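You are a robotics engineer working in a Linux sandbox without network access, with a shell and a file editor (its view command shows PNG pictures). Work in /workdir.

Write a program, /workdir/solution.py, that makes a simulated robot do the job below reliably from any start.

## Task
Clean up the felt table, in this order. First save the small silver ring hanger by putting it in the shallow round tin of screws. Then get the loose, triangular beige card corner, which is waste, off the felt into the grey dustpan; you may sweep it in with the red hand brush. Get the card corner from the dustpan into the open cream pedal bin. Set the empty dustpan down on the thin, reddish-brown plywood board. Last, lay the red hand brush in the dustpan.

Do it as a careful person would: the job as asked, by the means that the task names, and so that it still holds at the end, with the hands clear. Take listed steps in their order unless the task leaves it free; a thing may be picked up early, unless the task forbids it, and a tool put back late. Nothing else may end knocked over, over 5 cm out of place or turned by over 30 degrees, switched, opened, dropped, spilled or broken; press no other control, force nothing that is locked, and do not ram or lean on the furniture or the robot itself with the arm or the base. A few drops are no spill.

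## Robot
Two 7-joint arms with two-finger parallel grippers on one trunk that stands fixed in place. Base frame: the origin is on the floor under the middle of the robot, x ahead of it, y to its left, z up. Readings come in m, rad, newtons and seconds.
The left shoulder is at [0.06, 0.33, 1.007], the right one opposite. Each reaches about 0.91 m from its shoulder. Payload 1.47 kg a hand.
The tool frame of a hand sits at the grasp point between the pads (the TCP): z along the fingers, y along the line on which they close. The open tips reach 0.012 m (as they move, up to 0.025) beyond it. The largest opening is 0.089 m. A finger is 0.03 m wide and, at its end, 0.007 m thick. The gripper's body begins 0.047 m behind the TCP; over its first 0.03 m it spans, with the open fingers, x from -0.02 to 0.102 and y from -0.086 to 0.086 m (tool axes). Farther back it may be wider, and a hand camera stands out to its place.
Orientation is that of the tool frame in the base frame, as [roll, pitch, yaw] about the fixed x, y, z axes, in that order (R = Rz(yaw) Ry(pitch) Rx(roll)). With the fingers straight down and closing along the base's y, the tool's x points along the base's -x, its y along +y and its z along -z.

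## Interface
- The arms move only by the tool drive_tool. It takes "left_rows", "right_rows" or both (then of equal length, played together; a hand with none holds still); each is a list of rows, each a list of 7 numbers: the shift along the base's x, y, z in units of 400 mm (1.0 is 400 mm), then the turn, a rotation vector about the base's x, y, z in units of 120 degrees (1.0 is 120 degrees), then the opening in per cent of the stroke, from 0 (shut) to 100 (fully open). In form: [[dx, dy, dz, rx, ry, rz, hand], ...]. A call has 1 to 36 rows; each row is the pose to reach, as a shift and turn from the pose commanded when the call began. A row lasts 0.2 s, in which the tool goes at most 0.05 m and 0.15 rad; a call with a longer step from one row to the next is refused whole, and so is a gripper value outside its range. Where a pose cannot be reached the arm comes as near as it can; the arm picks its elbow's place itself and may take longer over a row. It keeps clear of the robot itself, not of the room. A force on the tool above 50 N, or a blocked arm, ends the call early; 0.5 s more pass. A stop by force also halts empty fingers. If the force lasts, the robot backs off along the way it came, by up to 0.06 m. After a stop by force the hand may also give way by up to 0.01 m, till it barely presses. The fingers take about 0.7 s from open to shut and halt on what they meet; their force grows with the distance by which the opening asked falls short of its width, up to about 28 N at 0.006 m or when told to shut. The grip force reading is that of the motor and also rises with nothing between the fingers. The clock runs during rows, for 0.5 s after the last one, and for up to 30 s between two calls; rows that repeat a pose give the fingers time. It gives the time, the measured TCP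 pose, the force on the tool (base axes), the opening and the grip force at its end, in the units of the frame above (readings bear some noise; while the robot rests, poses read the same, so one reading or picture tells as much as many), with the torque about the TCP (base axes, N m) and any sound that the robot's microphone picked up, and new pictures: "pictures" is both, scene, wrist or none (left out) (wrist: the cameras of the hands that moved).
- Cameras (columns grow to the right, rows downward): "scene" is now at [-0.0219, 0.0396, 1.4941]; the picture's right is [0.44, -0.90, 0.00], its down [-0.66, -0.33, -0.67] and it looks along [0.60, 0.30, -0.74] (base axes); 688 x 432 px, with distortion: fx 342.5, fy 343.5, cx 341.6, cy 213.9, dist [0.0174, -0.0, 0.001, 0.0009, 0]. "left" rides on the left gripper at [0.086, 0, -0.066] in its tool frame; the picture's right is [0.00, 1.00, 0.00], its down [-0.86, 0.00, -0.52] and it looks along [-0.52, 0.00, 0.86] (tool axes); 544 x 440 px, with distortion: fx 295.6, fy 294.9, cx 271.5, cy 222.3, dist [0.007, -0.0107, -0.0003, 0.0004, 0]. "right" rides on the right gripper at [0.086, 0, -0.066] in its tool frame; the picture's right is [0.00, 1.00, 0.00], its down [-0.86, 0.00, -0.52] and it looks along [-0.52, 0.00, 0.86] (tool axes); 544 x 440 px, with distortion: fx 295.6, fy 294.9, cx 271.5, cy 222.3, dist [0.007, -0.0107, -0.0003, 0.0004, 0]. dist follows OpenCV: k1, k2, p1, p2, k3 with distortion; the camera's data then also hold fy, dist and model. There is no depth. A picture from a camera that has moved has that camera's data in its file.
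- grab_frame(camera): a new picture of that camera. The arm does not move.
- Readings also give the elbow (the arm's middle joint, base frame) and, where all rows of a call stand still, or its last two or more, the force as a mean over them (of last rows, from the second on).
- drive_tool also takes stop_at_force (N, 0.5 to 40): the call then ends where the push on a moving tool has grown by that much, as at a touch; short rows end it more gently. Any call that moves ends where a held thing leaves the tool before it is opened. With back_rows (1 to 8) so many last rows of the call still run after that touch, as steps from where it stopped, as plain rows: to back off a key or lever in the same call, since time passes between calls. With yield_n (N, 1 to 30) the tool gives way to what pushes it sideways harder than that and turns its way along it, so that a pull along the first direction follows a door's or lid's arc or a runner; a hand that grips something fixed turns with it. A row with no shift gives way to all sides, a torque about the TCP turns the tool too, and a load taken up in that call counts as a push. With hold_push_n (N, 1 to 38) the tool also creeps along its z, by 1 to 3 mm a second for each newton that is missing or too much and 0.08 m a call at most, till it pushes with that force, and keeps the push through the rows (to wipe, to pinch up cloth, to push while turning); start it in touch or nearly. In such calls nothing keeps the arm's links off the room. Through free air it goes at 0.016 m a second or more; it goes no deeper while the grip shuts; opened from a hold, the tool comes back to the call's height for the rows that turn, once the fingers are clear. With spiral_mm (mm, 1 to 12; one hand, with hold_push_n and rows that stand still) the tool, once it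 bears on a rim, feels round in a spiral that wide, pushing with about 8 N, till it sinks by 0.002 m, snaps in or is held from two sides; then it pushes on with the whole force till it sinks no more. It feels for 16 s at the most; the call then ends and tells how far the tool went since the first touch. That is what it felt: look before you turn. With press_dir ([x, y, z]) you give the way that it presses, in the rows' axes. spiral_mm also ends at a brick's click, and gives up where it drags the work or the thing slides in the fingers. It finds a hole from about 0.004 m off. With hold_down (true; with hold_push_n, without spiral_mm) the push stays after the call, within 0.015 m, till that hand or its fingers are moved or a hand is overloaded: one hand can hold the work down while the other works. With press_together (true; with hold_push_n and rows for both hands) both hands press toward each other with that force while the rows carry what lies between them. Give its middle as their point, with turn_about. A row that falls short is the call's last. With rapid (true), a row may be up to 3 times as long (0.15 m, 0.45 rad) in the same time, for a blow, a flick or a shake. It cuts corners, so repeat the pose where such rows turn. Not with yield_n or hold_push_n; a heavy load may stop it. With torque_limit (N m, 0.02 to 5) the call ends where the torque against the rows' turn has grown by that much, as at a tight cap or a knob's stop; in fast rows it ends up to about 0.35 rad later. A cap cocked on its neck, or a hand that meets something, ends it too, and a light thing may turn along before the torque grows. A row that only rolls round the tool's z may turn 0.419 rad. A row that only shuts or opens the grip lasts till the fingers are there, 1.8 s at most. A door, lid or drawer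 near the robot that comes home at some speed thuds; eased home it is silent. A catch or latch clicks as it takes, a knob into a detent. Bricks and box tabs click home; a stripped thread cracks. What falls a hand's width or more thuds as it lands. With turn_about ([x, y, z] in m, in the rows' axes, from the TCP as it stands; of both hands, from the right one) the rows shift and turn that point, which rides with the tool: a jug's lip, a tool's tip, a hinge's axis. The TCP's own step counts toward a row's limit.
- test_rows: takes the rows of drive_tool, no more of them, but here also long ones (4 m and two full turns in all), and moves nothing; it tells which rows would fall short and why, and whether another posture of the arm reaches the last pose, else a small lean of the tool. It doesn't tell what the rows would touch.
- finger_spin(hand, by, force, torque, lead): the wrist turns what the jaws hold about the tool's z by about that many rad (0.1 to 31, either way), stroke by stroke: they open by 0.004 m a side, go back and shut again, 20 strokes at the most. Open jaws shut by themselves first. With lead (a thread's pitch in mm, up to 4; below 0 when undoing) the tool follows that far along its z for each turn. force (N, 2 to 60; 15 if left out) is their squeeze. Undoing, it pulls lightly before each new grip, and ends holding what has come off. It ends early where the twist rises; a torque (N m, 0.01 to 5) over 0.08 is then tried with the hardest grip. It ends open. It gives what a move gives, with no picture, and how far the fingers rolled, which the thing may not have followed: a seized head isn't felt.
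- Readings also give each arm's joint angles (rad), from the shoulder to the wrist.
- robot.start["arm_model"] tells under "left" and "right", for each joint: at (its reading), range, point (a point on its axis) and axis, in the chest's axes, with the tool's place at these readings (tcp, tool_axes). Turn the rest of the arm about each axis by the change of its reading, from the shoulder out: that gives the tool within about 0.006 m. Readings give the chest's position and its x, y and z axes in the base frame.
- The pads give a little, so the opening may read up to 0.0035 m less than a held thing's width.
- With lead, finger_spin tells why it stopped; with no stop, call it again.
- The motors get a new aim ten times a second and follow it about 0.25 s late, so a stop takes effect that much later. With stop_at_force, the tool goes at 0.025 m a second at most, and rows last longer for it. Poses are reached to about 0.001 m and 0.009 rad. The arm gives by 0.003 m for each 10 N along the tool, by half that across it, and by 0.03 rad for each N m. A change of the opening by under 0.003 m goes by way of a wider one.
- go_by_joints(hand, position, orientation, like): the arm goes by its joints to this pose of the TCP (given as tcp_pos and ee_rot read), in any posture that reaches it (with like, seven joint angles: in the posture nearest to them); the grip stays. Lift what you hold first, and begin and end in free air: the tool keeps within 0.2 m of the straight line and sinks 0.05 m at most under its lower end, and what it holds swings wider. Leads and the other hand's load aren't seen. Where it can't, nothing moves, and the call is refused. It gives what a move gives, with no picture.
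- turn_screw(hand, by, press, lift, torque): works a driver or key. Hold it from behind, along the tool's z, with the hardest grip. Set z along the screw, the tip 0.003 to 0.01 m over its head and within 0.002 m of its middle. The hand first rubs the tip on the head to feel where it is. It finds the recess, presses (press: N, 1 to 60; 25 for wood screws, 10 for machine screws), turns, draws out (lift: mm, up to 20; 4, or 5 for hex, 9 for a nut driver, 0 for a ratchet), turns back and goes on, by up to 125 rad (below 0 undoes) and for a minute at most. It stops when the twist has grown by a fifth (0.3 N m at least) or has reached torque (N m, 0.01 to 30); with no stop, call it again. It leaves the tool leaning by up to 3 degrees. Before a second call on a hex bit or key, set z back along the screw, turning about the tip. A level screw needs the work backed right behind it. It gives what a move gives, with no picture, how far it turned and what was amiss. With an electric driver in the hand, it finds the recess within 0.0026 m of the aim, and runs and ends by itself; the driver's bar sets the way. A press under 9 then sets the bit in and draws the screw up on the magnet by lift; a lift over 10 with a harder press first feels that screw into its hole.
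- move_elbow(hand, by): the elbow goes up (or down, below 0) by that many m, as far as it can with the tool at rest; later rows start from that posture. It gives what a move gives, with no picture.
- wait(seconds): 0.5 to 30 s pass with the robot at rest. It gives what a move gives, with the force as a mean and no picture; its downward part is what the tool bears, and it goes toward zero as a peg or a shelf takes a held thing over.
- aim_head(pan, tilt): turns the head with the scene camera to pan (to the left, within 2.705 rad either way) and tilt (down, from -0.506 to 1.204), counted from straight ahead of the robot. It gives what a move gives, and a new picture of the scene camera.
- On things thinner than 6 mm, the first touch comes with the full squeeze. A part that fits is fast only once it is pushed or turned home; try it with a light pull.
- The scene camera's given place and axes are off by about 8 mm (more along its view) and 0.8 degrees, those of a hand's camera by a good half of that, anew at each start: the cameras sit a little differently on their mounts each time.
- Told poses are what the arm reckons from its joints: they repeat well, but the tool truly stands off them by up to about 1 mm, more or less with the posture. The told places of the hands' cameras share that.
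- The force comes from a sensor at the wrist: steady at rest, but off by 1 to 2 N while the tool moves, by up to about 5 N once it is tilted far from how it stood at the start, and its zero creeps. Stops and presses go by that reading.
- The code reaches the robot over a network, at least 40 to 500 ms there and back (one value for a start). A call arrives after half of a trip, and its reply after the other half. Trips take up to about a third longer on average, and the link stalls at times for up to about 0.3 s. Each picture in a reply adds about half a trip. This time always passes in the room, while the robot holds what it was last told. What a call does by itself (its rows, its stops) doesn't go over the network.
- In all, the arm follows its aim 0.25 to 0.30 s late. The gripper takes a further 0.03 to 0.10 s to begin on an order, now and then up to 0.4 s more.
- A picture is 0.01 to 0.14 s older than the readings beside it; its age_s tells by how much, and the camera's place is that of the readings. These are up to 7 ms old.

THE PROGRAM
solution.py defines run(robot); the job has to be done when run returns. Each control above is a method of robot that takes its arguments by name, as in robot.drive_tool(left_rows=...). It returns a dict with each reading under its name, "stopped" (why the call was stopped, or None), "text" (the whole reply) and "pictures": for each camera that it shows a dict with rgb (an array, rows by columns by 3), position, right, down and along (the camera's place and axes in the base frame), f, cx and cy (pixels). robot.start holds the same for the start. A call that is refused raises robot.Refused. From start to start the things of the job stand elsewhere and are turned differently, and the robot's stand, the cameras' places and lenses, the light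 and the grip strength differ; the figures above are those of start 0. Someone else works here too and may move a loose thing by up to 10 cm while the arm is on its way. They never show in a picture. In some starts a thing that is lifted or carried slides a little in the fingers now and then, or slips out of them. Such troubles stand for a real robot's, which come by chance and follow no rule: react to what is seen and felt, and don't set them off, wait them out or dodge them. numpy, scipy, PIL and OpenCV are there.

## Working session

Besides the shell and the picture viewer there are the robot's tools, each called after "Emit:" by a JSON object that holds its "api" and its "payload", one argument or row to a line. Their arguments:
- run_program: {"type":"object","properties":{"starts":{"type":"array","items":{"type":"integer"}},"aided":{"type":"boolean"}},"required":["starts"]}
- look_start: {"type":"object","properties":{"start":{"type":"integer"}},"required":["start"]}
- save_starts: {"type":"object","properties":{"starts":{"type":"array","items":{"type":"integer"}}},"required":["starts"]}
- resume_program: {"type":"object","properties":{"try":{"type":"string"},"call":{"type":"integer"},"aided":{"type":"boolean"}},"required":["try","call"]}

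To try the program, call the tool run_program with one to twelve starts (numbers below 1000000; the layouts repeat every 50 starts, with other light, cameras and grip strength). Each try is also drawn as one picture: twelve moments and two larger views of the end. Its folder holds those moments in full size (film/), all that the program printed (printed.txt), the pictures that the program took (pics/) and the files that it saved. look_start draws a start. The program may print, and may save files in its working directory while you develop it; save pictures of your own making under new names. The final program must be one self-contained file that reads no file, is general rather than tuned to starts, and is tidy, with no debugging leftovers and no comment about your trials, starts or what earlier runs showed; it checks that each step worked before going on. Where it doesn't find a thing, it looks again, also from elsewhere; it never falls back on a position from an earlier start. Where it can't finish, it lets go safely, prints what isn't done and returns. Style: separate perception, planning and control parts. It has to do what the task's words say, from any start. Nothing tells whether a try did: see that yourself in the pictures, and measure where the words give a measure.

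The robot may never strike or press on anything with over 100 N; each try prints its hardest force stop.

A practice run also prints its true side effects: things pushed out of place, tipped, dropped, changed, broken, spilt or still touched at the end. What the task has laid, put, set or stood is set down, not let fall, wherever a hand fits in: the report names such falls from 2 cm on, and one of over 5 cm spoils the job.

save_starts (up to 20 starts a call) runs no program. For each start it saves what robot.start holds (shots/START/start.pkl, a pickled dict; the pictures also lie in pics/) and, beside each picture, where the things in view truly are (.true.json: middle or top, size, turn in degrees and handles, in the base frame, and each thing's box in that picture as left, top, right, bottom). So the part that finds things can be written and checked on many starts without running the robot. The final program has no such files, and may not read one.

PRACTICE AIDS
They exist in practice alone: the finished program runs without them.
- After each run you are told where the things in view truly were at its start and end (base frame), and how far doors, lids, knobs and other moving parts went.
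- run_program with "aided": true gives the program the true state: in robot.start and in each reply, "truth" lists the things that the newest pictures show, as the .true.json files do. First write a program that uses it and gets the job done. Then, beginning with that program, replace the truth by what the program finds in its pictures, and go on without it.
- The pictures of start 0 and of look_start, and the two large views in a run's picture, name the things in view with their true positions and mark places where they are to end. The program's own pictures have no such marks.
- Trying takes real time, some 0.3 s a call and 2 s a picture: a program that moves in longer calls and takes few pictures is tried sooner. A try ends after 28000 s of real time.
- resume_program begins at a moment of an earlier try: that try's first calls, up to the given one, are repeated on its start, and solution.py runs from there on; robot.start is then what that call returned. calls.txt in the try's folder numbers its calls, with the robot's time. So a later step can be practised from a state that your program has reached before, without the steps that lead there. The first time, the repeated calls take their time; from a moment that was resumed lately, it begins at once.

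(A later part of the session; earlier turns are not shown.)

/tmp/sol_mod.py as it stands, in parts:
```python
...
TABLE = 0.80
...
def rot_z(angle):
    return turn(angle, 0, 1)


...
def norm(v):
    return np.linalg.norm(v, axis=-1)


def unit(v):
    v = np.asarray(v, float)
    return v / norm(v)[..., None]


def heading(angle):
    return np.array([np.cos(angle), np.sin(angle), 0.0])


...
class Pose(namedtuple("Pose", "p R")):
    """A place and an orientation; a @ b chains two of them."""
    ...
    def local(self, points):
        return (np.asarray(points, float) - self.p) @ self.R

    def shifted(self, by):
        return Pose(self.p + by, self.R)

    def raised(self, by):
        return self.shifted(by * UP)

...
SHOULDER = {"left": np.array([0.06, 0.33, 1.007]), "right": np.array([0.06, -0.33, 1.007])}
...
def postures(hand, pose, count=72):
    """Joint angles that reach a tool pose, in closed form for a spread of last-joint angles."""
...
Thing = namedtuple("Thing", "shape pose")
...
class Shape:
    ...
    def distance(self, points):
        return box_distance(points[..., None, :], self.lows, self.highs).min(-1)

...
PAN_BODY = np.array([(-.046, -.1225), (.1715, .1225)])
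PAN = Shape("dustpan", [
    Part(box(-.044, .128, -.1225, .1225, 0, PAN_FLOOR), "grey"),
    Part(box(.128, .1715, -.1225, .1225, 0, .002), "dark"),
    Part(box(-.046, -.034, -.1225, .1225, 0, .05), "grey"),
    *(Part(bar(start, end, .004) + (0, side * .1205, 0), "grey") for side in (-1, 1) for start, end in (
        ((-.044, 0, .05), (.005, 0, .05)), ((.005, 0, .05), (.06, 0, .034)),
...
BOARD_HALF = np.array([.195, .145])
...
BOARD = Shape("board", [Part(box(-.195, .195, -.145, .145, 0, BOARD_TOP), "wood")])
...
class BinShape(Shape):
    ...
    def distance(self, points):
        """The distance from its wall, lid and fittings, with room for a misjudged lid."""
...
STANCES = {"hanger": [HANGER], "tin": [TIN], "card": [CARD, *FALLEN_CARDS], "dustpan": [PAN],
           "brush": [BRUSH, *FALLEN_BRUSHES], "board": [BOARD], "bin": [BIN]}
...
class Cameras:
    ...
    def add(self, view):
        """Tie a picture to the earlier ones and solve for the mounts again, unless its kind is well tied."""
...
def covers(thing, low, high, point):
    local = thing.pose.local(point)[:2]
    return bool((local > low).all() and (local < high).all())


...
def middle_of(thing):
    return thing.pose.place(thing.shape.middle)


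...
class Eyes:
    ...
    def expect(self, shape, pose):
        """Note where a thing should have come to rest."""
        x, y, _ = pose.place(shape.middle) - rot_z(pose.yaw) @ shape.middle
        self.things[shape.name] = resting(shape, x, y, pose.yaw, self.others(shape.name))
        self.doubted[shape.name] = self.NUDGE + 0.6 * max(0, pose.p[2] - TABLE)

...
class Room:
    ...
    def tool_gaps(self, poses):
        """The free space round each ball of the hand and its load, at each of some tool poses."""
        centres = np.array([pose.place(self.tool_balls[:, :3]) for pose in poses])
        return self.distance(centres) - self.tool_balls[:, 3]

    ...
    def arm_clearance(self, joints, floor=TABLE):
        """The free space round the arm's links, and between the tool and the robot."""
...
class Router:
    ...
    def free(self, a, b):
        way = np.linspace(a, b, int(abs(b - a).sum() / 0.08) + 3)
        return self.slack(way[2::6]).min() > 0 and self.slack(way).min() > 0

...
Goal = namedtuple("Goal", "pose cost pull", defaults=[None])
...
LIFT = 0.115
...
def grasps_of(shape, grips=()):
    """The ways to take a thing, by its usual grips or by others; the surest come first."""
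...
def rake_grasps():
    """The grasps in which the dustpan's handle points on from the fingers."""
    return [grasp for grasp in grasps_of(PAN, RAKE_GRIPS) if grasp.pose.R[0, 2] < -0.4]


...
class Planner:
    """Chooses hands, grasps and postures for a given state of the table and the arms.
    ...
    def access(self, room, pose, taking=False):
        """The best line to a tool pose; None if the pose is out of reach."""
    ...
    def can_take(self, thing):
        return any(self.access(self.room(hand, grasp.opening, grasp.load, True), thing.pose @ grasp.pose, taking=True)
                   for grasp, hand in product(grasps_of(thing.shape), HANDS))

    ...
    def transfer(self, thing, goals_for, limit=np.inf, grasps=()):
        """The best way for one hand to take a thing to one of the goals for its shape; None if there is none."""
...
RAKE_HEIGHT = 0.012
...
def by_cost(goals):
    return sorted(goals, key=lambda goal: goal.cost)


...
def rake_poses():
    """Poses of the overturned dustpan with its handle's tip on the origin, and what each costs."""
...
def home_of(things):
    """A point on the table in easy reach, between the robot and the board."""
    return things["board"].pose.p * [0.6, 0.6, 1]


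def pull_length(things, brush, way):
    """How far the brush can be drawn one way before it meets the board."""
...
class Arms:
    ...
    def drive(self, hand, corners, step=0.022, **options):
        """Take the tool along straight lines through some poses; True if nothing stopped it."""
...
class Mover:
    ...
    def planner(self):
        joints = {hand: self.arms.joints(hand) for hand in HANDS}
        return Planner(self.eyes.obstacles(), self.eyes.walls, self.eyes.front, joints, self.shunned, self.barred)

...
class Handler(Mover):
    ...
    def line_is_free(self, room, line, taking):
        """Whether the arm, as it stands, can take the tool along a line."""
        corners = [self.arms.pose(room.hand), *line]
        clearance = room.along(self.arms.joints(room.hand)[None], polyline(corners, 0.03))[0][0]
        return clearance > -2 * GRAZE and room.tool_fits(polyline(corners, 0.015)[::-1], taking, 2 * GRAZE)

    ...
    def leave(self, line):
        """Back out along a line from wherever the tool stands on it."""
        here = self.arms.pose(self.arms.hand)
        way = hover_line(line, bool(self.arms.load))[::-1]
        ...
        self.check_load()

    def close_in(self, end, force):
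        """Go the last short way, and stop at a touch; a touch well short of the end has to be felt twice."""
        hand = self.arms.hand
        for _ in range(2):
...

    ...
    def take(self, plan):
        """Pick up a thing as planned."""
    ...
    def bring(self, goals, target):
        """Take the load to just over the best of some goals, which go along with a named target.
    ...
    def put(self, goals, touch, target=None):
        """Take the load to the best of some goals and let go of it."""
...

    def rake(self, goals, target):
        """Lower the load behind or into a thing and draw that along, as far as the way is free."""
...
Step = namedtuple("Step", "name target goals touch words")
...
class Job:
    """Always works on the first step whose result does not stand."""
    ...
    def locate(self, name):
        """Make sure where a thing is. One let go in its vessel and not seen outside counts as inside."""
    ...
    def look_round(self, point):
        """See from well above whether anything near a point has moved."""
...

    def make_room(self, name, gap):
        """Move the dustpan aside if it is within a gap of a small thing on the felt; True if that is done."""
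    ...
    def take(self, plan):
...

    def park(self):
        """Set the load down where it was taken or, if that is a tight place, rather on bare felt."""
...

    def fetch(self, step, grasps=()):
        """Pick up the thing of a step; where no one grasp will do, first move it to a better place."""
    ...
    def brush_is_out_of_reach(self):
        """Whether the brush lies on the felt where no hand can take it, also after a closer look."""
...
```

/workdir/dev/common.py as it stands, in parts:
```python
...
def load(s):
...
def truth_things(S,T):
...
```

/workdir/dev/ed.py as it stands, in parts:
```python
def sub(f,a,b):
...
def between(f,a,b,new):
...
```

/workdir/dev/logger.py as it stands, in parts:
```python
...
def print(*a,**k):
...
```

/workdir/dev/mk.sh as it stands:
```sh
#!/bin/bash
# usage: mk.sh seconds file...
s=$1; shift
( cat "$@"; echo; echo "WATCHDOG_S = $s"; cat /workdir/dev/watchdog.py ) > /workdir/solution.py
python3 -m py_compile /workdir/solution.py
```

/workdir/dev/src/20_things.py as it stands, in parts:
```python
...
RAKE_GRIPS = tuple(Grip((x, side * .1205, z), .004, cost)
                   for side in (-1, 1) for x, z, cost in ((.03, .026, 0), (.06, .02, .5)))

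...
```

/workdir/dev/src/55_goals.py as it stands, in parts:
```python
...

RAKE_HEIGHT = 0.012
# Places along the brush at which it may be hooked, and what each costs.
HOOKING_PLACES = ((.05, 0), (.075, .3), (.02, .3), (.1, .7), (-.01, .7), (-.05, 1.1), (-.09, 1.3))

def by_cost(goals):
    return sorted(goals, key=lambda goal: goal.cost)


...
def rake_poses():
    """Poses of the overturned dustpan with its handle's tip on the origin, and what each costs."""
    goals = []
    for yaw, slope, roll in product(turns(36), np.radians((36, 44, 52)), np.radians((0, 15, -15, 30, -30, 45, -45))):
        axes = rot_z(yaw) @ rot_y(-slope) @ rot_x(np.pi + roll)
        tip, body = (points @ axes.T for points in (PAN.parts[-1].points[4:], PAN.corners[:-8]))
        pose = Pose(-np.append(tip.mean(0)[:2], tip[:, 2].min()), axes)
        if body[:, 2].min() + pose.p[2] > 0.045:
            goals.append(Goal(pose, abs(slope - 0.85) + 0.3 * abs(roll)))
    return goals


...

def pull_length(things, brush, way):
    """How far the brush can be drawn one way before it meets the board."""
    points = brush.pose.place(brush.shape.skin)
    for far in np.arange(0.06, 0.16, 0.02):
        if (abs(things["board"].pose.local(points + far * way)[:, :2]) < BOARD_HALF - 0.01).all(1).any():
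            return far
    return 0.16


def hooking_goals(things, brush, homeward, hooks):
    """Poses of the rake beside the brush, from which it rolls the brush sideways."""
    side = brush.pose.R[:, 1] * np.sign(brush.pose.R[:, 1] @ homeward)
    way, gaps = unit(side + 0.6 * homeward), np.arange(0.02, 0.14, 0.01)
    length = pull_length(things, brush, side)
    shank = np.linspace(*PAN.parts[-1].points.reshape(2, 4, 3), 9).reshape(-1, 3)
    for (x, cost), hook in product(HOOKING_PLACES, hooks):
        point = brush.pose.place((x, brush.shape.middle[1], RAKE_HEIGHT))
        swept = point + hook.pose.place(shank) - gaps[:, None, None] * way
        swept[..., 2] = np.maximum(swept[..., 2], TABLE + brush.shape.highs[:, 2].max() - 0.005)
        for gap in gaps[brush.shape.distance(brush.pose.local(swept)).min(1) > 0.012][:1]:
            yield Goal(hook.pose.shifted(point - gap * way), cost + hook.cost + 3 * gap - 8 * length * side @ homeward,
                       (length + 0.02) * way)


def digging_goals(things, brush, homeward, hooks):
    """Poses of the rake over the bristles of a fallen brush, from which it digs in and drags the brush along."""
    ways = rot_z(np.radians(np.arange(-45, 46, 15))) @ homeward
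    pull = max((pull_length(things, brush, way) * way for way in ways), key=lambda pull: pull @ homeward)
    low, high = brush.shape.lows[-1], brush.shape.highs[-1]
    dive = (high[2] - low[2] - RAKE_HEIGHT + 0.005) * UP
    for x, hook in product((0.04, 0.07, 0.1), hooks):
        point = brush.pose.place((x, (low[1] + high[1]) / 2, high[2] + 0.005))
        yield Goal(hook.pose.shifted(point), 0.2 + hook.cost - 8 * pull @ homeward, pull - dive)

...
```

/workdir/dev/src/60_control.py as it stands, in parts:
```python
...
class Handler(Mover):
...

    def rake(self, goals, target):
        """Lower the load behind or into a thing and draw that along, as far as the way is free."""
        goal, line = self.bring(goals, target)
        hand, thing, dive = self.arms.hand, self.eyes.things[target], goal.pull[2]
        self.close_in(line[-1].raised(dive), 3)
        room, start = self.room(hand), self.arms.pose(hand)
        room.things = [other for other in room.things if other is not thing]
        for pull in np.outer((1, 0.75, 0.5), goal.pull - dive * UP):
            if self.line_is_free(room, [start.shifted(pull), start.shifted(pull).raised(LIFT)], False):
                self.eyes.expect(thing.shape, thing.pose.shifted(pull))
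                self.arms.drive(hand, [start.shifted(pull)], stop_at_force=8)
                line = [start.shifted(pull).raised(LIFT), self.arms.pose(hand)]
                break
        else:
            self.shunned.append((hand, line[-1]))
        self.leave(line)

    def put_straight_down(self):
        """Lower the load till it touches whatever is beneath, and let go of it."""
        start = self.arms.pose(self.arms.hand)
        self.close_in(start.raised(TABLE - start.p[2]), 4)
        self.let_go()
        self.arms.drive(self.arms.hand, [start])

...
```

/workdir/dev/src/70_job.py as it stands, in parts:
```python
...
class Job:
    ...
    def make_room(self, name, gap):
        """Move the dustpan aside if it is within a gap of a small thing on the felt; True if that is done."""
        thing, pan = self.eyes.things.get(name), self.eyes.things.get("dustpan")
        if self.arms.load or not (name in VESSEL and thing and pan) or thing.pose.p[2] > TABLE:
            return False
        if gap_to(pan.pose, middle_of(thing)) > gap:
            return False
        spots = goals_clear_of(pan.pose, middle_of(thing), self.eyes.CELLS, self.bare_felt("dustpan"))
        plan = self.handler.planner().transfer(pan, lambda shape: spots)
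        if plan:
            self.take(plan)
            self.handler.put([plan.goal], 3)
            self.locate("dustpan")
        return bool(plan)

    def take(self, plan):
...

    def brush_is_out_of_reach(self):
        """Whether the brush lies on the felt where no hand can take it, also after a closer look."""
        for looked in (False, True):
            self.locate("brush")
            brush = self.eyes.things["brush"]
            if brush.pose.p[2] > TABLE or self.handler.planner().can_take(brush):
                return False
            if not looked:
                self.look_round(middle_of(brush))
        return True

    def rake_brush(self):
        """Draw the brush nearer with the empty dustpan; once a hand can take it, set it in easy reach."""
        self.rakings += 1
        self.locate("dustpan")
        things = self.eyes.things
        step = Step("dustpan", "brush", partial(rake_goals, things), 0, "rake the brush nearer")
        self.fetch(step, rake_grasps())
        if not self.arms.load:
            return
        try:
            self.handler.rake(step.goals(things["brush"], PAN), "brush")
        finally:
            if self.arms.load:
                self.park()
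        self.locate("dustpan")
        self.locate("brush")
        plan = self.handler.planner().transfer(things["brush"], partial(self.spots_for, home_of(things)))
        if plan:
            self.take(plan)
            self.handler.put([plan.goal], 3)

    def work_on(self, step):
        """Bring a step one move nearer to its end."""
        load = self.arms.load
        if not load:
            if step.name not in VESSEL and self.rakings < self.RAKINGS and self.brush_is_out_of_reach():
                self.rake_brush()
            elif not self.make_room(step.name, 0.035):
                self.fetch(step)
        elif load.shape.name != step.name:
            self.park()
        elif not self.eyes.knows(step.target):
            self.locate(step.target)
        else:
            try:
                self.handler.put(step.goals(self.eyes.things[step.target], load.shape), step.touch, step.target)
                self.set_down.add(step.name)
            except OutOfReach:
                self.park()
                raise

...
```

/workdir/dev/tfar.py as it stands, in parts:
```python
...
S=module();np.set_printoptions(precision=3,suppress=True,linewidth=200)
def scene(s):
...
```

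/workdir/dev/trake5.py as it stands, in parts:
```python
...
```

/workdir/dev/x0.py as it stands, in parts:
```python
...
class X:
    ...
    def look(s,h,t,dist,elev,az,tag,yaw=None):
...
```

```bash
cd /workdir/dev; cat /tmp/r0 | grep -v "^ "; cat watchdog.py; python3 - <<'E'
from ed import *
between('55','def pull_length(',None,'''def pull_length(things, brush, way):
    """How far the brush can be drawn one way before it meets the bin or the tin."""
    points = brush.pose.place(brush.shape.skin)
    for far in np.arange(0.08, 0.22, 0.02):
        if min(shape.distance(pose.local(points + far * way)).min()
               for shape, pose in (things["bin"], things["tin"])) < 0.05:
            return far
    return 0.22


def rake_goals(things, brush, shape):
    """Poses in which the dustpan's handle hooks the brush, to draw it sideways and homeward.

    A brush that points homeward is best hooked at its far end, so that it turns as it goes.
    The steeper the handle meets the brush, the less likely it is to ride over it.
    """
    homeward = unit((home_of(things) - brush.pose.p) * [1, 1, 0])
    side = brush.pose.R[:, 1] * np.sign(brush.pose.R[:, 1] @ homeward)
    way, best_place = unit(side + homeward), 0.05 - 0.09 * brush.pose.R[:, 0] @ homeward
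    length, gaps, goals = pull_length(things, brush, way), np.arange(0.02, 0.14, 0.01), []
    shank = np.linspace(*shape.parts[-1].points.reshape(2, 4, 3), 9).reshape(-1, 3)
    for place, hook in product(np.arange(-0.07, 0.11, 0.03), rake_poses()):
        rising = hook.pose.R[:, 0]
        if rising @ homeward < 0:
            continue
        point = brush.pose.place((place, brush.shape.middle[1], RAKE_HEIGHT))
        swept = point + hook.pose.place(shank) - gaps[:, None, None] * side
        swept[..., 2] = np.maximum(swept[..., 2], TABLE + brush.shape.highs[:, 2].max() - 0.005)
        cost = hook.cost + 12 * abs(place - best_place) + 3 * max(0, 1.0 - np.arctan2(rising[2], rising @ side))
        for gap in gaps[brush.shape.distance(brush.pose.local(swept)).min(1) > 0.012][:1]:
            goals.append(Goal(hook.pose.shifted(point - gap * side), cost + 3 * gap, (length + 0.03) * way))
    return by_cost(goals)
''')
between('55','RAKE_HEIGHT = 0.012\n','\n\ndef by_cost','RAKE_HEIGHT = 0.016\n')
sub('55','np.radians((36, 44, 52)), np.radians((0, 15, -15, 30, -30, 45, -45))','np.radians((28, 36, 44, 52)), np.radians((0, 20, -20, 45, -45))')
sub('55','''        if body[:, 2].min() + pose.p[2] > 0.045:
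            goals.append(Goal(pose, abs(slope - 0.85) + 0.3 * abs(roll)))''','''        if body[:, 2].min() + pose.p[2] > 0.035:
            goals.append(Goal(pose, 0.3 * abs(roll)))''')
sub('20','for x, z, cost in ((.03, .026, 0), (.06, .02, .5)))','for x, z, cost in ((.03, .026, 0), (.055, .02, .4), (.08, .015, 1.1)))')
between('60','    def rake(self','    def put_straight_down','''    def rake(self, goals, target):
        """Hook the load behind a thing and draw that along, as far as the way is free."""
        goal, line = self.bring(goals, target)
        self.close_in(line[-1], 3)
        hand, thing = self.arms.hand, self.eyes.things[target]
        room, start = self.room(hand), self.arms.pose(hand)
        room.things = [other for other in room.things if other is not thing]
        for pull in np.outer((1, 0.8, 0.6, 0.4), goal.pull):
            if self.line_is_free(room, [start.shifted(pull), start.shifted(pull).raised(LIFT)], False):
                self.eyes.expect(thing.shape, thing.pose.shifted(0.8 * pull))
                self.arms.drive(hand, [start.shifted(pull)], stop_at_force=8)
                line = [start.shifted(pull).raised(LIFT), self.arms.pose(hand)]
                break
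        else:
            self.shunned.append((hand, start))
        self.leave(line)

''')
between('70','    def brush_is_out_of_reach','    def work_on','''    def brush_is_out_of_reach(self):
        """Whether the brush lies where no hand can take it, also after a closer look."""
        for looked in (False, True):
            self.locate("brush")
            brush, pan = self.eyes.things["brush"], self.eyes.things["dustpan"]
            if covers(pan, *PAN_BODY, middle_of(brush)) or self.handler.planner().can_take(brush):
                return False
            if not looked:
                self.look_round(middle_of(brush))
        return True

    def rake_brush(self):
        """Draw the brush nearer with the empty dustpan."""
        self.locate("dustpan")
        things = self.eyes.things
        step = Step("dustpan", "brush", partial(rake_goals, things), 0, "rake the brush nearer")
        self.rakings += 1
        self.fetch(step, rake_grasps())
        if self.arms.load:
            try:
                self.handler.rake(step.goals(things["brush"], PAN), "brush")
            finally:
                if self.arms.load:
                    self.park()

    def clear_board(self):
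        """Move the brush away if it lies on the board or close by it; True if that is done."""
        things = self.eyes.things
        brush, board = things["brush"], things["board"]
        if BOARD.distance(board.pose.local(brush.pose.place(brush.shape.skin))).min() > 0.02:
            return False
        return self.shift(brush, partial(self.spots_for, home_of(things)))

''')
sub('70','''        plan = self.handler.planner().transfer(pan, lambda shape: spots)
        if plan:
            self.take(plan)
            self.handler.put([plan.goal], 3)
            self.locate("dustpan")
        return bool(plan)
''','''        return self.shift(pan, lambda shape: spots)

    def shift(self, thing, spots_for):
        """Move a thing to one of some spots; False if no hand can."""
        plan = self.handler.planner().transfer(thing, spots_for)
        if plan:
            self.take(plan)
            self.handler.put([plan.goal], 3)
            self.locate(thing.shape.name)
        return bool(plan)
''')
sub('70','''            elif not self.make_room(step.name, 0.035):
''','''            elif not (step.target == "board" and self.clear_board() or self.make_room(step.name, 0.035)):
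''')
E
cat > tbb.py <<'E'
from tfar import *
o=[]
for s in range(50):
    th=truth_things(S,load(s)[1])
    if 'brush' in th and 'board' in th: b=th['brush'];o.append((round(float(S.BOARD.distance(th['board'].pose.local(b.pose.place(b.shape.skin))).min()),3),s))
print(len(o),sorted(o)[:8])
E
OMP_NUM_THREADS=1 timeout 100 python3 tbb.py & OMP_NUM_THREADS=1 timeout 300 python3 trake5.py "[(46,0,1.053,.453,-167),(46,3,1.074,.353,-167),(0,0,.959,.549,154),(0,1,.93,.47,154),(44,3,.85,.8,150)]"; wait
```

```text
74
0.05 0.012 [0.932 0.607 0.812] 207 12s
0 0.04 [0.977 0.585 0.84 ] 274 29s
-0.05 0.04 [1.021 0.563 0.84 ] 223 45s
-0.1 0.04 [1.066 0.541 0.84 ] 157 58s

import threading as _th, os as _os, sys as _sys
_inner_run = run
def run(robot):
    def _die():
        print('WATCHDOG: too long'); _sys.stdout.flush(); _os._exit(3)
    _t = _th.Timer(WATCHDOG_S, _die); _t.daemon = True; _t.start()
    try:
        _inner_run(robot)
    finally:
        _t.cancel()
47 [(0.007, 23), (0.012, 6), (0.014, 19), (0.015, 35), (0.02, 10), (0.022, 45), (0.031, 29), (0.037, 16)]
(46, 0, 1.053, 0.453, -167) can take False   goals 1728 0.7s
   left cost 2.7 goal 0.9 grasp [ 0.038 -0.12   0.034] [-0.707  0.    -0.707] tip [1.025 0.498 0.827] [ 0.02  -0.05   0.027] pull [-0.086 -0.235  0.   ] handle dir [ 0.87   0.153 -0.469] tool [0.889 0.366 0.979] [0.88  0.401 0.255] 14.6s
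(46, 3, 1.074, 0.353, -167) can take False   goals 1728 0.4s
   left cost 2.3 goal 0.2 grasp [ 0.069 -0.12   0.034] [-0.707  0.    -0.707] tip [1.105 0.401 0.824] [-0.04  -0.04   0.024] pull [-0.103 -0.228  0.   ] handle dir [ 0.883 -0.    -0.469] tool [0.902 0.281 0.955] [ 0.956 -0.     0.292] 12.0s
(0, 0, 0.959, 0.549, 154) can take False   goals 1728 0.5s
   left cost 4.4 goal 1.2 grasp [ 0.094 -0.12   0.034] [-0.707  0.    -0.707] tip [0.979 0.629 0.827] [ 0.02  -0.08   0.027] pull [-0.141 -0.207  0.   ] handle dir [ 0.462  0.551 -0.695] tool [0.901 0.38  0.96 ] [ 0.933  0.334 -0.132] 4.8s
(0, 1, 0.93, 0.47, 154) can take False   goals 1728 0.5s
   left cost 1.8 goal 0.5 grasp [ 0.035 -0.12   0.035] [-0.5    0.    -0.866] tip [0.945 0.541 0.824] [ 0.02  -0.108  0.024] pull [-0.149 -0.2    0.   ] handle dir [ 0.472  0.396 -0.788] tool [0.911 0.355 0.973] [0.917 0.383 0.107] 5.2s
(44, 3, 0.85, 0.8, 150) can take False   goals 1728 0.3s
   left cost 1.4 goal 0.4 grasp [0.035 0.12  0.035] [-0.5    0.    -0.866] tip [0.847 0.894 0.822] [ 0.05  -0.08   0.022] pull [-0.136 -0.21   0.   ] handle dir [ 0.     0.616 -0.788] tool [0.727 0.783 0.997] [0.    0.99  0.139] 1.7s
```

```bash
cd /workdir/dev; python3 - <<'E'
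from ed import *
between('70','    def clear_board','    def work_on','''    def clear_board(self):
        """Move the brush away if it lies on the board, or has been raked close to it; True if that is done."""
        things, half = self.eyes.things, BOARD_HALF + (0.03 if self.rakings else -0.03)
        brush = things["brush"]
        if not any(covers(things["board"], -half, half, point) for point in brush.pose.place(brush.shape.skin)):
            return False
        return self.shift(brush, partial(self.spots_for, home_of(things)))

''')
E
cat > skip.py <<'E'

_survey=Job.survey
def _sv(s):
    _survey(s)
    for n in('hanger','card'): s.stowed.add(n);s.eyes.things.pop(n,None)
Job.survey=_sv
E
./mk.sh 660 src/*.py logger.py skip.py
```

```text
(no output)
```

Emit:
{"api": "run_program", "payload": {
  "starts": [46,96,0,100],
  "aided": true
}}

```text
start 46: the program ran to its end; ended at 402 s after 191 calls; force stops 0; side effects: backing board was pushed out of place; card strip was pushed out of place; picture: runs/051_start46/film.png
truly, at the start (base frame, m): picture hanger middle [0.64, 0.13, 0.807], turned 0.0 degrees; screw tin middle [0.592, -0.213, 0.807], turned 72.0 degrees; card corner middle [0.357, -0.211, 0.813], turned -168.0 degrees; dustpan middle [0.52, 0.038, 0.832], turned -90.0 degrees; pedal bin middle [0.495, 0.414, 0.972], turned -160.0 degrees; plywood backing board middle [0.871, 0.096, 0.802], turned -91.0 degrees; hand brush middle [1.053, 0.453, 0.839], turned -167.0 degrees; pedal bin lid middle [0.547, 0.275, 1.274], turned to 94.0 degrees (shut 0.0, open 94.0)
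truly, at the end (base frame, m): picture hanger middle [0.64, 0.13, 0.807], turned 0.0 degrees; screw tin middle [0.592, -0.213, 0.807], turned 72.0 degrees; card corner middle [0.355, -0.21, 0.813], turned -168.0 degrees; dustpan middle [0.82, -0.021, 0.836], turned 83.0 degrees; pedal bin middle [0.495, 0.414, 0.972], turned -160.0 degrees; plywood backing board middle [0.821, -0.022, 0.802], turned -98.0 degrees; hand brush middle [0.879, 0.07, 0.825], turned -160.0 degrees; pedal bin lid middle [0.547, 0.275, 1.274], turned to 94.0 degrees (shut 0.0, open 94.0)
truly, parts that move: pedal bin lid turns from 0 (shut) to 94 (open) degrees: 94 at the start, 94 to 94 on the way, 94 at the end; stapler base turns from 170 (shut) to 0 (open) degrees: 0.2 at the start, 0 to 0.2 on the way, 0 at the end; stapler handle turns from 0 (shut) to 8 (open) degrees: -0 at the start, -0 to -0 on the way, -0 at the end; pedal turns from 0 (shut) to 6 (open) degrees: -0 at the start, -0 to -0 on the way, -0 at the end
RAKE
RAKE
The table is cleaned up.

start 96: the program did not end by itself; ended at 423 s after 194 calls; force stops 0; side effects: dustpan is still touched; picture: runs/051_start96/film.png
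truly, at the start (base frame, m): picture hanger middle [0.64, 0.13, 0.807], turned 0.0 degrees; screw tin middle [0.592, -0.213, 0.807], turned 72.0 degrees; card corner middle [0.357, -0.211, 0.813], turned -168.0 degrees; dustpan middle [0.52, 0.038, 0.832], turned -90.0 degrees; pedal bin middle [0.495, 0.414, 0.972], turned -160.0 degrees; plywood backing board middle [0.871, 0.096, 0.802], turned -91.0 degrees; hand brush middle [1.053, 0.453, 0.839], turned -167.0 degrees; pedal bin lid middle [0.547, 0.275, 1.274], turned to 94.0 degrees (shut 0.0, open 94.0)
truly, at the end (base frame, m): screw tin middle [0.592, -0.213, 0.807], turned 72.0 degrees; card corner middle [0.357, -0.211, 0.813], turned -168.0 degrees; dustpan middle [0.799, 0.089, 1.114], turned -172.0 degrees; pedal bin middle [0.495, 0.414, 0.972], turned -160.0 degrees; plywood backing board middle [0.871, 0.095, 0.802], turned -91.0 degrees; hand brush middle [1.082, 0.281, 0.818], turned 179.0 degrees; pedal bin lid middle [0.547, 0.275, 1.274], turned to 94.0 degrees (shut 0.0, open 94.0); cardboard strip middle [0.82, -0.193, 0.801], turned -90.0 degrees; rag middle [0.959, -0.196, 0.825], its own corners [[0.939, -0.155, 0.803], [1.046, -0.132, 0.809], [1.024, -0.289, 0.842], [0.909, -0.221, 0.8]], 42% lying open
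truly, parts that move: pedal bin lid turns from 0 (shut) to 94 (open) degrees: 94 at the start, 94 to 94 on the way, 94 at the end; stapler base turns from 170 (shut) to 0 (open) degrees: 0.2 at the start, 0.2 to 0.2 on the way, 0.2 at the end; stapler handle turns from 0 (shut) to 8 (open) degrees: -0 at the start, -0 to -0 on the way, -0 at the end; pedal turns from 0 (shut) to 6 (open) degrees: -0 at the start, -0 to -0 on the way, -0 at the end
Trying again: the fingers did not get hold of the dustpan.
RAKE
RAKE
Trying again: the brush lies on another side.
RAKE
WATCHDOG: too long

start 0: the program did not end by itself; ended at 429 s after 201 calls; force stops 0; side effects: none; picture: runs/051_start0/film.png
truly, at the start (base frame, m): picture hanger middle [0.69, 0.18, 0.807], turned 0.0 degrees; screw tin middle [0.669, -0.216, 0.807], turned 58.0 degrees; card corner middle [0.406, -0.177, 0.813], turned -137.0 degrees; dustpan middle [0.57, 0.088, 0.832], turned -90.0 degrees; pedal bin middle [0.527, 0.447, 0.972], turned 156.0 degrees; plywood backing board middle [0.9, 0.15, 0.802], turned -90.0 degrees; hand brush middle [0.959, 0.549, 0.839], turned 154.0 degrees; pedal bin lid middle [0.468, 0.311, 1.274], turned to 94.0 degrees (shut 0.0, open 94.0)
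truly, at the end (base frame, m): screw tin middle [0.669, -0.216, 0.807], turned 58.0 degrees; card corner middle [0.406, -0.177, 0.813], turned -137.0 degrees; dustpan middle [0.558, 0.092, 0.832], turned -87.0 degrees; pedal bin middle [0.527, 0.447, 0.972], turned 156.0 degrees; plywood backing board middle [0.9, 0.149, 0.802], turned -90.0 degrees; hand brush middle [0.88, 0.344, 0.818], turned 165.0 degrees
truly, parts that move: pedal bin lid turns from 0 (shut) to 94 (open) degrees: 94 at the start, 94 to 94 on the way, 94 at the end; stapler handle turns from 0 (shut) to 8 (open) degrees: -0 at the start, -0 to -0 on the way, -0 at the end; stapler base turns from 170 (shut) to 0 (open) degrees: 0.2 at the start, 0.2 to 0.2 on the way, 0.2 at the end
RAKE
Trying again: the arm does not take a posture.
relay dustpan direct 4.2 None 0s
RAKE
RAKE
RAKE
WATCHDOG: too long

start 100: the program did not end by itself; ended at 416 s after 229 calls; force stops 0; side effects: dustpan is still touched; picture: runs/051_start100/film.png
truly, at the start (base frame, m): picture hanger middle [0.689, 0.18, 0.807], turned 0.0 degrees; screw tin middle [0.669, -0.216, 0.807], turned 58.0 degrees; card corner middle [0.406, -0.177, 0.813], turned -137.0 degrees; dustpan middle [0.57, 0.088, 0.832], turned -90.0 degrees; pedal bin middle [0.527, 0.447, 0.972], turned 156.0 degrees; plywood backing board middle [0.9, 0.15, 0.802], turned -90.0 degrees; hand brush middle [0.959, 0.55, 0.839], turned 154.0 degrees; pedal bin lid middle [0.468, 0.312, 1.274], turned to 94.0 degrees (shut 0.0, open 94.0)
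truly, at the end (base frame, m): screw tin middle [0.669, -0.216, 0.807], turned 58.0 degrees; card corner middle [0.406, -0.177, 0.813], turned -137.0 degrees; dustpan middle [0.559, 0.091, 0.943], turned -88.0 degrees; pedal bin middle [0.527, 0.447, 0.972], turned 156.0 degrees; plywood backing board middle [0.9, 0.15, 0.802], turned -90.0 degrees; hand brush middle [0.86, 0.381, 0.818], turned 130.0 degrees; pedal bin lid middle [0.468, 0.312, 1.274], turned to 94.0 degrees (shut 0.0, open 94.0)
truly, parts that move: pedal bin lid turns from 0 (shut) to 94 (open) degrees: 94 at the start, 94 to 94 on the way, 94 at the end; pedal turns from 0 (shut) to 6 (open) degrees: -0 at the start, -0 to -0 on the way, -0 at the end; stapler base turns from 170 (shut) to 0 (open) degrees: 0.2 at the start, 0.2 to 0.2 on the way, 0.2 at the end; stapler handle turns from 0 (shut) to 8 (open) degrees: -0 at the start, -0 to -0 on the way, -0 at the end
relay dustpan direct 4.6 None 0s
RAKE
Trying again: the arm does not take a posture.
relay dustpan direct 5.3 None 0s
RAKE
Trying again: the brush lies on another side.
RAKE
RAKE
WATCHDOG: too long
```

```bash
cd /workdir; for s in 46 96 0 100; do echo "### $s"; awk '/===== put dustpan brush/{p=1} /===== put dustpan None/{p=0} (p&&/drive/)||/transfer l|transfer r|find brush[^N]*$|>>|\[board|===== take|can_take T/' runs/051_start$s/log.txt | sed 's/rel\[[^]]*\]//g; s/w0\.0[0-9]* g2[0-9]//; s/STOP stopped in row/STOP/; s/(left hand).*commanded pose now li//' | cut -c1-200 | head -48; done
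```

```text
### 46
  find brush 9/-0
  find brush 9/-0
  transfer left c2.7 g0.9 x0.04 lean 45 roll 0 12.5s
===== take dustpan None
 38   92.8 drive l p[0.913 0.344 1.019]  F[ 0.   0.3 -1.6]  [dustpan (0.89, 0.458, 0.964, -160.0, 145) ]
 40   95.8 drive l p[0.914 0.343 0.978]  F[-0.1  0.3 -2.5]  [dustpan (0.89, 0.457, 0.923, -160.0, 145) ]
 41  106.6 drive l p[0.829 0.108 0.979]  F[-0.2  0.2 -2. ]  [dustpan (0.807, 0.224, 0.925, -159.0, 149) ] [board (0.871, 0.094, 0.802, -91.0, 0) ] [brush (1.086, 0.31, 0.818, -172.0, 90) ]
 42  108.6 drive l p[0.829 0.108 1.093]  F[ 0.1  0.5 -2.2]  [dustpan (0.808, 0.224, 1.04, -158.0, 149) ]
  find brush* 40/1
  transfer left c2.4 g0.2 x0.07 lean 45 roll 0 9.7s
===== take dustpan None
 90  203.8 drive l p[0.914 0.266 0.996]  F[ 0.   0.2 -2. ]  [dustpan (0.975, 0.388, 0.964, -180.0, 152) ]
 92  206.8 drive l p[0.914 0.266 0.955]  F[ 0.   0.1 -1.7]  [dustpan (0.974, 0.388, 0.924, -179.0, 153) ]
 93  217.6 drive l p[0.787 0.051 0.956]  F[ 0.7  2.8 -1.3]  [dustpan (0.846, 0.175, 0.927, -178.0, 153) ] [board (0.821, -0.019, 0.802, -98.0, 0) ] [brush (1.037, 0.138, 0.816, 172.0, 76) ]
 94  219.7 drive l p[0.787 0.049 1.069]  F[-0.2  0.4 -1.9]  [dustpan (0.848, 0.171, 1.037, -180.0, 152) ] [brush (1.038, 0.141, 0.818, 172.0, 90) ]
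  find brush* 38/2
  can_take True 0.0s
  transfer left c3.9 g0.8 x0.14 lean 58 roll 0 0.2s
===== take brush None
  find brush* 41/2
  find brush* 42/1
118  264.3 drive l p[0.906 0.147 0.828]  F[-2.7  1.3  4.5]  [board (0.821, -0.022, 0.802, -98.0, 0) ] [brush (1.04, 0.139, 0.818, 172.0, 90) ]
  find brush* 42/1
  can_take True 0.0s
  transfer left c0.5 g0.0 x0.03 lean 0 roll 0 0.5s
===== take dustpan None
  can_take True 0.0s
  transfer left c1.5 g0.8 x0.04 lean 45 roll 0 0.5s
===== take brush None
  find brush* 40/1
  find brush* 42/1
  find brush* 43/1
>> The table is cleaned up.
### 96
  find brush 9/-0
  find brush 9/-0
  transfer left c2.6 g0.4 x0.07 lean 45 roll 0 12.5s
===== take dustpan None
>> Trying again: the fingers did not get hold of the dustpan.
  transfer left c2.5 g1.0 x0.04 lean 30 roll 0 11.8s
===== take dustpan None
 62  139.5 drive l p[0.805 0.444 0.96 ]  F[ 0.6 -0.1 -2.5]  [dustpan (0.924, 0.437, 0.998, -140.0, 120) ]
 64  142.4 drive l p[0.804 0.445 0.919]  F[ 0.2 -0.1 -2.7]  [dustpan (0.923, 0.438, 0.957, -140.0, 120) ]
 65  153.3 drive l p[0.72  0.21  0.918]  F[ 0.2  0.  -2.6]  [dustpan (0.839, 0.204, 0.957, -138.0, 122) ] [brush (1.081, 0.313, 0.818, -175.0, 90) ]
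 66  155.2 drive l p[0.719 0.209 1.034]  F[ 0.1  0.1 -3.1]  [dustpan (0.839, 0.202, 1.072, -138.0, 122) ]
  find brush* 38/1
  transfer left c2.2 g1.0 x0.04 lean 30 roll 0 7.5s
===== take dustpan None
127  268.1 drive l p[0.853 0.356 0.992]  F[ 0.4 -0.1 -2.6]  [dustpan (0.967, 0.306, 0.999, -140.0, 133) ]
129  270.9 drive l p[0.852 0.356 0.952]  F[ 0.5  0.4 -3. ]  [dustpan (0.967, 0.306, 0.959, -140.0, 133) ]
130  281.7 drive l p[0.721 0.143 0.953]  F[ 0.4  0.  -2.5]  [dustpan (0.837, 0.095, 0.96, -137.0, 138) ] [brush (1.082, 0.282, 0.818, 179.0, 90) ]
131  283.6 drive l p[0.721 0.143 1.066]  F[ 0.4 -0.1 -2.7]  [dustpan (0.838, 0.096, 1.073, -137.0, 138) ]
  find brush 68/-176
  can_take True 0.2s
  transfer left c5.9 g1.0 x-0.09 lean 58 roll 0 2.0s
===== take brush None
  find brush* 43/2
>> Trying again: the brush lies on another side.
  transfer left c2.3 g0.9 x0.04 lean 30 roll 0 14.6s
===== take dustpan None
188  404.4 drive l p[0.874 0.339 1.013]  F[ 0.3 -0.2 -2.5]  [dustpan (0.989, 0.289, 1.012, -140.0, 125) ]
190  407.5 drive l p[0.873 0.341 0.972]  F[ 0.6  0.3 -2.5]  [dustpan (0.988, 0.291, 0.972, -140.0, 125) ]
191  418.2 drive l p[0.725 0.139 0.973]  F[ 0.7  0.5 -2.8]  [dustpan (0.842, 0.092, 0.973, -137.0, 132) ]
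192  420.1 drive l p[0.725 0.139 1.088]  F[ 0.7  0.2 -2.5]  [dustpan (0.843, 0.093, 1.087, -137.0, 132) ]
>> WATCHDOG: too long
### 0
  find brush 6/2
  find brush 9/2
  transfer left c3.5 g1.1 x0.07 lean 45 roll 0 4.8s
===== take dustpan None
>> Trying again: the arm does not take a posture.
  transfer left c4.2 g1.5 x0.09 lean 30 roll 0 5.5s
>> relay dustpan direct 4.2 None 0s
===== take dustpan None
 77  170.4 drive l p[0.911 0.384 0.996]  F[ 0.5  0.4 -2.7]  [dustpan (0.902, 0.534, 0.998, -120.0, 121) ]
 79  173.9 drive l p[0.911 0.384 0.957]  F[ 0.4  0.4 -2.9]  [dustpan (0.902, 0.534, 0.958, -120.0, 121) ]
 80  184.8 drive l p[0.772 0.177 0.958]  F[ 0.6  1.2 -2.1]  [dustpan (0.764, 0.327, 0.959, -120.0, 120) ] [brush (0.889, 0.401, 0.817, -172.0, 82) ]
 81  187.0 drive l p[0.771 0.176 1.071]  F[ 0.3  0.3 -3. ]  [dustpan (0.763, 0.326, 1.072, -121.0, 121) ] [brush (0.888, 0.403, 0.818, -172.0, 90) ]
  find brush* 43/2
  transfer left c1.2 g0.3 x0.04 lean 30 roll 0 1.6s
===== take dustpan None
125  272.4 drive l p[0.892 0.297 1.019]  F[-0.1  0.6 -2.9]  [dustpan (0.835, 0.407, 0.997, -140.0, 135) ]
127  275.9 drive l p[0.891 0.297 0.981]  F[ 0.1  0.6 -2.5]  [dustpan (0.835, 0.407, 0.96, -140.0, 136) ]
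128  286.9 drive l p[0.8   0.063 0.981]  F[ 0.1  0.7 -2.8]  [dustpan (0.746, 0.175, 0.961, -140.0, 141) ] [brush (0.88, 0.344, 0.818, 165.0, 90) ]
129  289.0 drive l p[0.801 0.063 1.096]  F[ 0.2  0.8 -3.2]  [dustpan (0.746, 0.175, 1.075, -140.0, 141) ]
  find brush* 43/3
  transfer left c1.0 g0.3 x0.04 lean 30 roll 0 1.3s
===== take dustpan None
176  377.7 drive l p[0.817 0.246 1.026]  F[ 0.1  0.5 -2.3]  [dustpan (0.802, 0.369, 1.004, -160.0, 136) ]
178  381.3 drive l p[0.817 0.246 0.984]  F[ 0.1  0.4 -2.3]  [dustpan (0.802, 0.369, 0.961, -160.0, 136) ]
179  383.5 drive l p[0.817 0.245 1.099]  F[ 0.3  0.  -2.7]  [dustpan (0.802, 0.368, 1.077, -160.0, 136) ]
  transfer left c1.0 g0.3 x0.04 lean 30 roll 0 0.9s
===== take dustpan None
>> WATCHDOG: too long
### 100
  find brush 4/1
  transfer left c4.6 g1.2 x0.09 lean 45 roll 0 4.8s
>> relay dustpan direct 4.6 None 0s
===== take dustpan None
>> Trying again: the arm does not take a posture.
  transfer left c5.3 g1.8 x0.07 lean 45 roll 0 3.8s
>> relay dustpan direct 5.3 None 0s
===== take dustpan None
114  199.8 drive l p[0.93  0.393 0.983]  F[ 0.2  0.2 -2.6]  [dustpan (0.96, 0.531, 0.995, -140.0, 120) ]
116  202.8 drive l p[0.93  0.394 0.943]  F[ 0.1  0.1 -2.4]  [dustpan (0.96, 0.531, 0.955, -140.0, 120) ]
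117  213.5 drive l p[0.792 0.186 0.943]  F[ 0.5  1.5 -1.4]  [dustpan (0.82, 0.324, 0.957, -139.0, 120) ] [brush (0.857, 0.379, 0.817, 130.0, 80) ]
118  215.4 drive l p[0.791 0.186 1.057]  F[ 0.2  0.2 -3.2]  [dustpan (0.822, 0.323, 1.068, -141.0, 120) ] [brush (0.86, 0.381, 0.818, 130.0, 90) ]
  find brush 34/-10
  can_take True 0.3s
  transfer left c4.5 g0.9 x-0.05 lean 63 roll 62 2.0s
===== take brush None
  find brush* 44/3
>> Trying again: the brush lies on another side.
  transfer left c1.3 g0.5 x0.04 lean 30 roll 0 1.4s
===== take dustpan None
161  292.1 drive l p[0.865 0.293 1.038]  F[ 0.   0.4 -2.6]  [dustpan (0.805, 0.402, 1.008, -140.0, 127) ]
163  295.1 drive l p[0.863 0.291 0.995]  F[ 0.1  0.3 -2.6]  [dustpan (0.803, 0.401, 0.967, -139.0, 128) ]
164  297.1 drive l p[0.864 0.291 1.112]  F[ 0.   0.6 -2.6]  [dustpan (0.804, 0.4, 1.082, -140.0, 128) ]
  transfer left c1.3 g0.4 x0.04 lean 30 roll 0 1.9s
===== take dustpan None
200  363.6 drive l p[0.833 0.297 1.036]  F[ 0.1  0.2 -2.8]  [dustpan (0.791, 0.413, 1.008, -150.0, 127) ]
202  366.6 drive l p[0.833 0.297 0.997]  F[ 0.2  0.1 -2.1]  [dustpan (0.791, 0.413, 0.969, -150.0, 127) ]
203  368.9 drive l p[0.83  0.226 1.112]  F[ 0.3  0.4 -2.7]  [dustpan (0.788, 0.342, 1.083, -150.0, 128) ]
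  transfer left c1.4 g0.6 x0.04 lean 30 roll 0 2.4s
===== take dustpan None
>> WATCHDOG: too long
```

```bash
cd /workdir/dev; cat > tskew.py <<'E'
from tfar import *
from itertools import product
for s,k,x,y,yaw in eval(sys.argv[1]):
    th,W,front,J=scene(s);sh=S.STANCES['brush'][k];R=S.rot_z(np.radians(yaw));br=th['brush']=S.Thing(sh,S.Pose(np.array([x,y,.8])-R@(sh.middle*[1,1,0]),R))
    th['dustpan']=truth_things(S,load(s)[1])['dustpan'];P=S.Planner(th,W,front,J);t=time.time();out=[]
    for g0 in S.grasps_of(sh):
        if abs(g0.pose.R[2,1])>.6: continue
        c=g0.pose.p*[1,0,0]+sh.middle*[0,1,0]
        for skew in(15,-15,30,-30,45,-45,60,-60):
            Z=S.rot_z(np.radians(skew));pose=S.Pose(c-Z@c,Z)@g0.pose;room=P.room('left',S.FULL_OPENING,g0.load,True);room.tool_balls=room.swung_balls=room.hand_balls
            tool=br.pose@pose
            if S.norm(tool.p-S.SHOULDER['left'])>.906: continue
            q=S.postures('left',tool)
            if not len(q): continue
            c2=room.arm_clearance(q[::len(q)//60+1]).max()
            if c2>-.02 and room.tool_gaps([tool]).min()>-.003: out.append((round(float(c2),3),skew,round(float(g0.pose.p[0]),3),round(np.degrees(np.arcsin(-g0.pose.R[0,2]))),round(np.degrees(np.arcsin(g0.pose.R[2,1])))))
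    print((s,k,x,y,yaw),len(out),sum(o[0]>0 for o in out),'%.0fs'%(time.time()-t),sorted(out)[::-1][:8],flush=True)
E
OMP_NUM_THREADS=1 timeout 300 python3 tskew.py "[(46,0,1.053,.453,-167),(46,3,1.074,.353,-167),(46,1,1.08,.35,-172),(46,1,1.086,.31,-172),(46,1,1.065,.40,-172)]" & OMP_NUM_THREADS=1 timeout 300 python3 tskew.py "[(0,0,.959,.549,154),(0,1,.888,.403,-172),(0,1,.86,.381,130),(44,3,.85,.8,150)]"; wait
```

```text
(46, 0, 1.053, 0.453, -167) 0 0 1s []
(46, 3, 1.074, 0.353, -167) 0 0 0s []
(0, 0, 0.959, 0.549, 154) 0 0 2s []
(46, 1, 1.08, 0.35, -172) 0 0 0s []
(46, 1, 1.086, 0.31, -172) 0 0 0s []
(46, 1, 1.065, 0.4, -172) 0 0 0s []
(0, 1, 0.888, 0.403, -172) 28 20 1s [(0.039, 60, 0.116, 58, 0), (0.038, 60, 0.083, 45, 0), (0.036, 60, 0.136, 58, 0), (0.035, 60, 0.113, 45, 0), (0.031, 60, 0.133, 45, 0), (0.029, 30, 0.116, 58, 0), (0.021, 30, 0.136, 58, 0), (0.017, 30, 0.133, 45, 0)]
(0, 1, 0.86, 0.381, 130) 14 5 1s [(0.011, -60, 0.067, -45, 0), (0.007, 60, -0.101, 58, 30), (0.006, -45, 0.097, -45, 0), (0.002, 60, -0.066, 45, -15), (0.001, -45, 0.117, -45, 0), (-0.009, 60, -0.104, 45, -15), (-0.01, -60, 0.097, -45, 0), (-0.013, 60, -0.106, 45, 0)]
(44, 3, 0.85, 0.8, 150) 1 1 0s [(0.005, 60, 0.109, 70, 0)]
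```

```bash
cd /workdir/dev; cat > tbinmove.py <<'E'
from tfar import *
for s in map(int,sys.argv[1:]):
    th,W,front,J=scene(s);b=th['bin'];br=th['brush'];print(s,'bin',b.pose.p,'wall gap',[round(float(w.offset-(b.pose.p+.0*S.UP)@w.normal-.125),3) for w in W],'front gap',round(float(b.pose.p@front[0]-front[1]),3))
    for r in (.04,.08,.12,.16,.22,2):
        row=[]
        for a in np.arange(0,360,45):
            t2=dict(th);t2['bin']=S.Thing(b.shape,b.pose.shifted(r*S.heading(np.radians(a))))
            P=S.Planner(t2,W,front,J);ok=[]
            for g in S.grasps_of(br.shape):
                w=P.access(P.room('left',g.opening,g.load,True),br.pose@g.pose,True)
                if w: ok.append(g.cost+float(w.costs.min()))
                if len(ok)>5: break
            row.append('%3d:%d/%.1f'%(a,len(ok),min(ok,default=0)))
        print('  ',r,' '.join(row),flush=True)
E
OMP_NUM_THREADS=1 timeout 300 python3 tbinmove.py 0 > /tmp/b0 & OMP_NUM_THREADS=1 timeout 300 python3 tbinmove.py 46 >/tmp/b46; wait; cat /tmp/b0 /tmp/b46; python3 -c "
import json;[print(t) for t in json.load(open('/workdir/shots/0/pics/000_scene.true.json'))['things'] if 'bin' in t['name']]"
```

```text
0 bin [0.527 0.447 0.8  ] wall gap [0.076] front gap 0.162
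   0.04   0:0/0.0  45:0/0.0  90:0/0.0 135:0/0.0 180:0/0.0 225:0/0.0 270:0/0.0 315:0/0.0
   0.08   0:0/0.0  45:0/0.0  90:0/0.0 135:0/0.0 180:0/0.0 225:0/0.0 270:1/3.9 315:0/0.0
   0.12   0:0/0.0  45:0/0.0  90:0/0.0 135:0/0.0 180:0/0.0 225:0/0.0 270:6/2.6 315:2/3.6
   0.16   0:0/0.0  45:0/0.0  90:0/0.0 135:4/3.3 180:0/0.0 225:0/0.0 270:6/1.9 315:6/2.4
   0.22   0:0/0.0  45:0/0.0  90:0/0.0 135:6/2.1 180:0/0.0 225:2/3.8 270:6/1.7 315:6/1.8
   2   0:6/1.7  45:6/1.7  90:6/1.7 135:6/1.7 180:6/1.7 225:6/1.7 270:6/1.7 315:6/1.7
46 bin [0.495 0.414 0.8  ] wall gap [0.059] front gap 0.18
   0.04   0:0/0.0  45:0/0.0  90:3/4.2 135:5/3.7 180:0/0.0 225:0/0.0 270:0/0.0 315:0/0.0
   0.08   0:0/0.0  45:0/0.0  90:6/2.8 135:6/2.4 180:0/0.0 225:0/0.0 270:0/0.0 315:0/0.0
   0.12   0:0/0.0  45:0/0.0  90:6/1.8 135:6/2.2 180:0/0.0 225:0/0.0 270:6/4.1 315:0/0.0
   0.16   0:0/0.0  45:0/0.0  90:6/1.7 135:6/1.9 180:0/0.0 225:0/0.0 270:6/1.9 315:0/0.0
   0.22   0:0/0.0  45:6/2.9  90:6/1.5 135:6/1.7 180:0/0.0 225:2/4.2 270:6/1.7 315:2/4.4
   2   0:6/1.3  45:6/1.3  90:6/1.3 135:6/1.3 180:6/1.3 225:6/1.3 270:6/1.3 315:6/1.3
{'name': 'pedal bin', 'centre': [0.527, 0.447, 0.972], 'size': [0.25, 0.25, 0.345], 'yaw': 156.0, 'tilt': 0, 'foot_top_z': [0.8, 1.145], 'box': [228, 73, 345, 239]}
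{'name': 'pedal bin lid', 'centre': [0.468, 0.311, 1.274], 'handles': [[0.469, 0.314, 1.41]], 'moves': 'turns', 'axis': [0.92, -0.4, 0.0], 'pivot': [0.477, 0.332, 1.149], 'now': 94.0, 'shut_open': [0.0, 94.0], 'box': [257, -5, 375, 123]}
```

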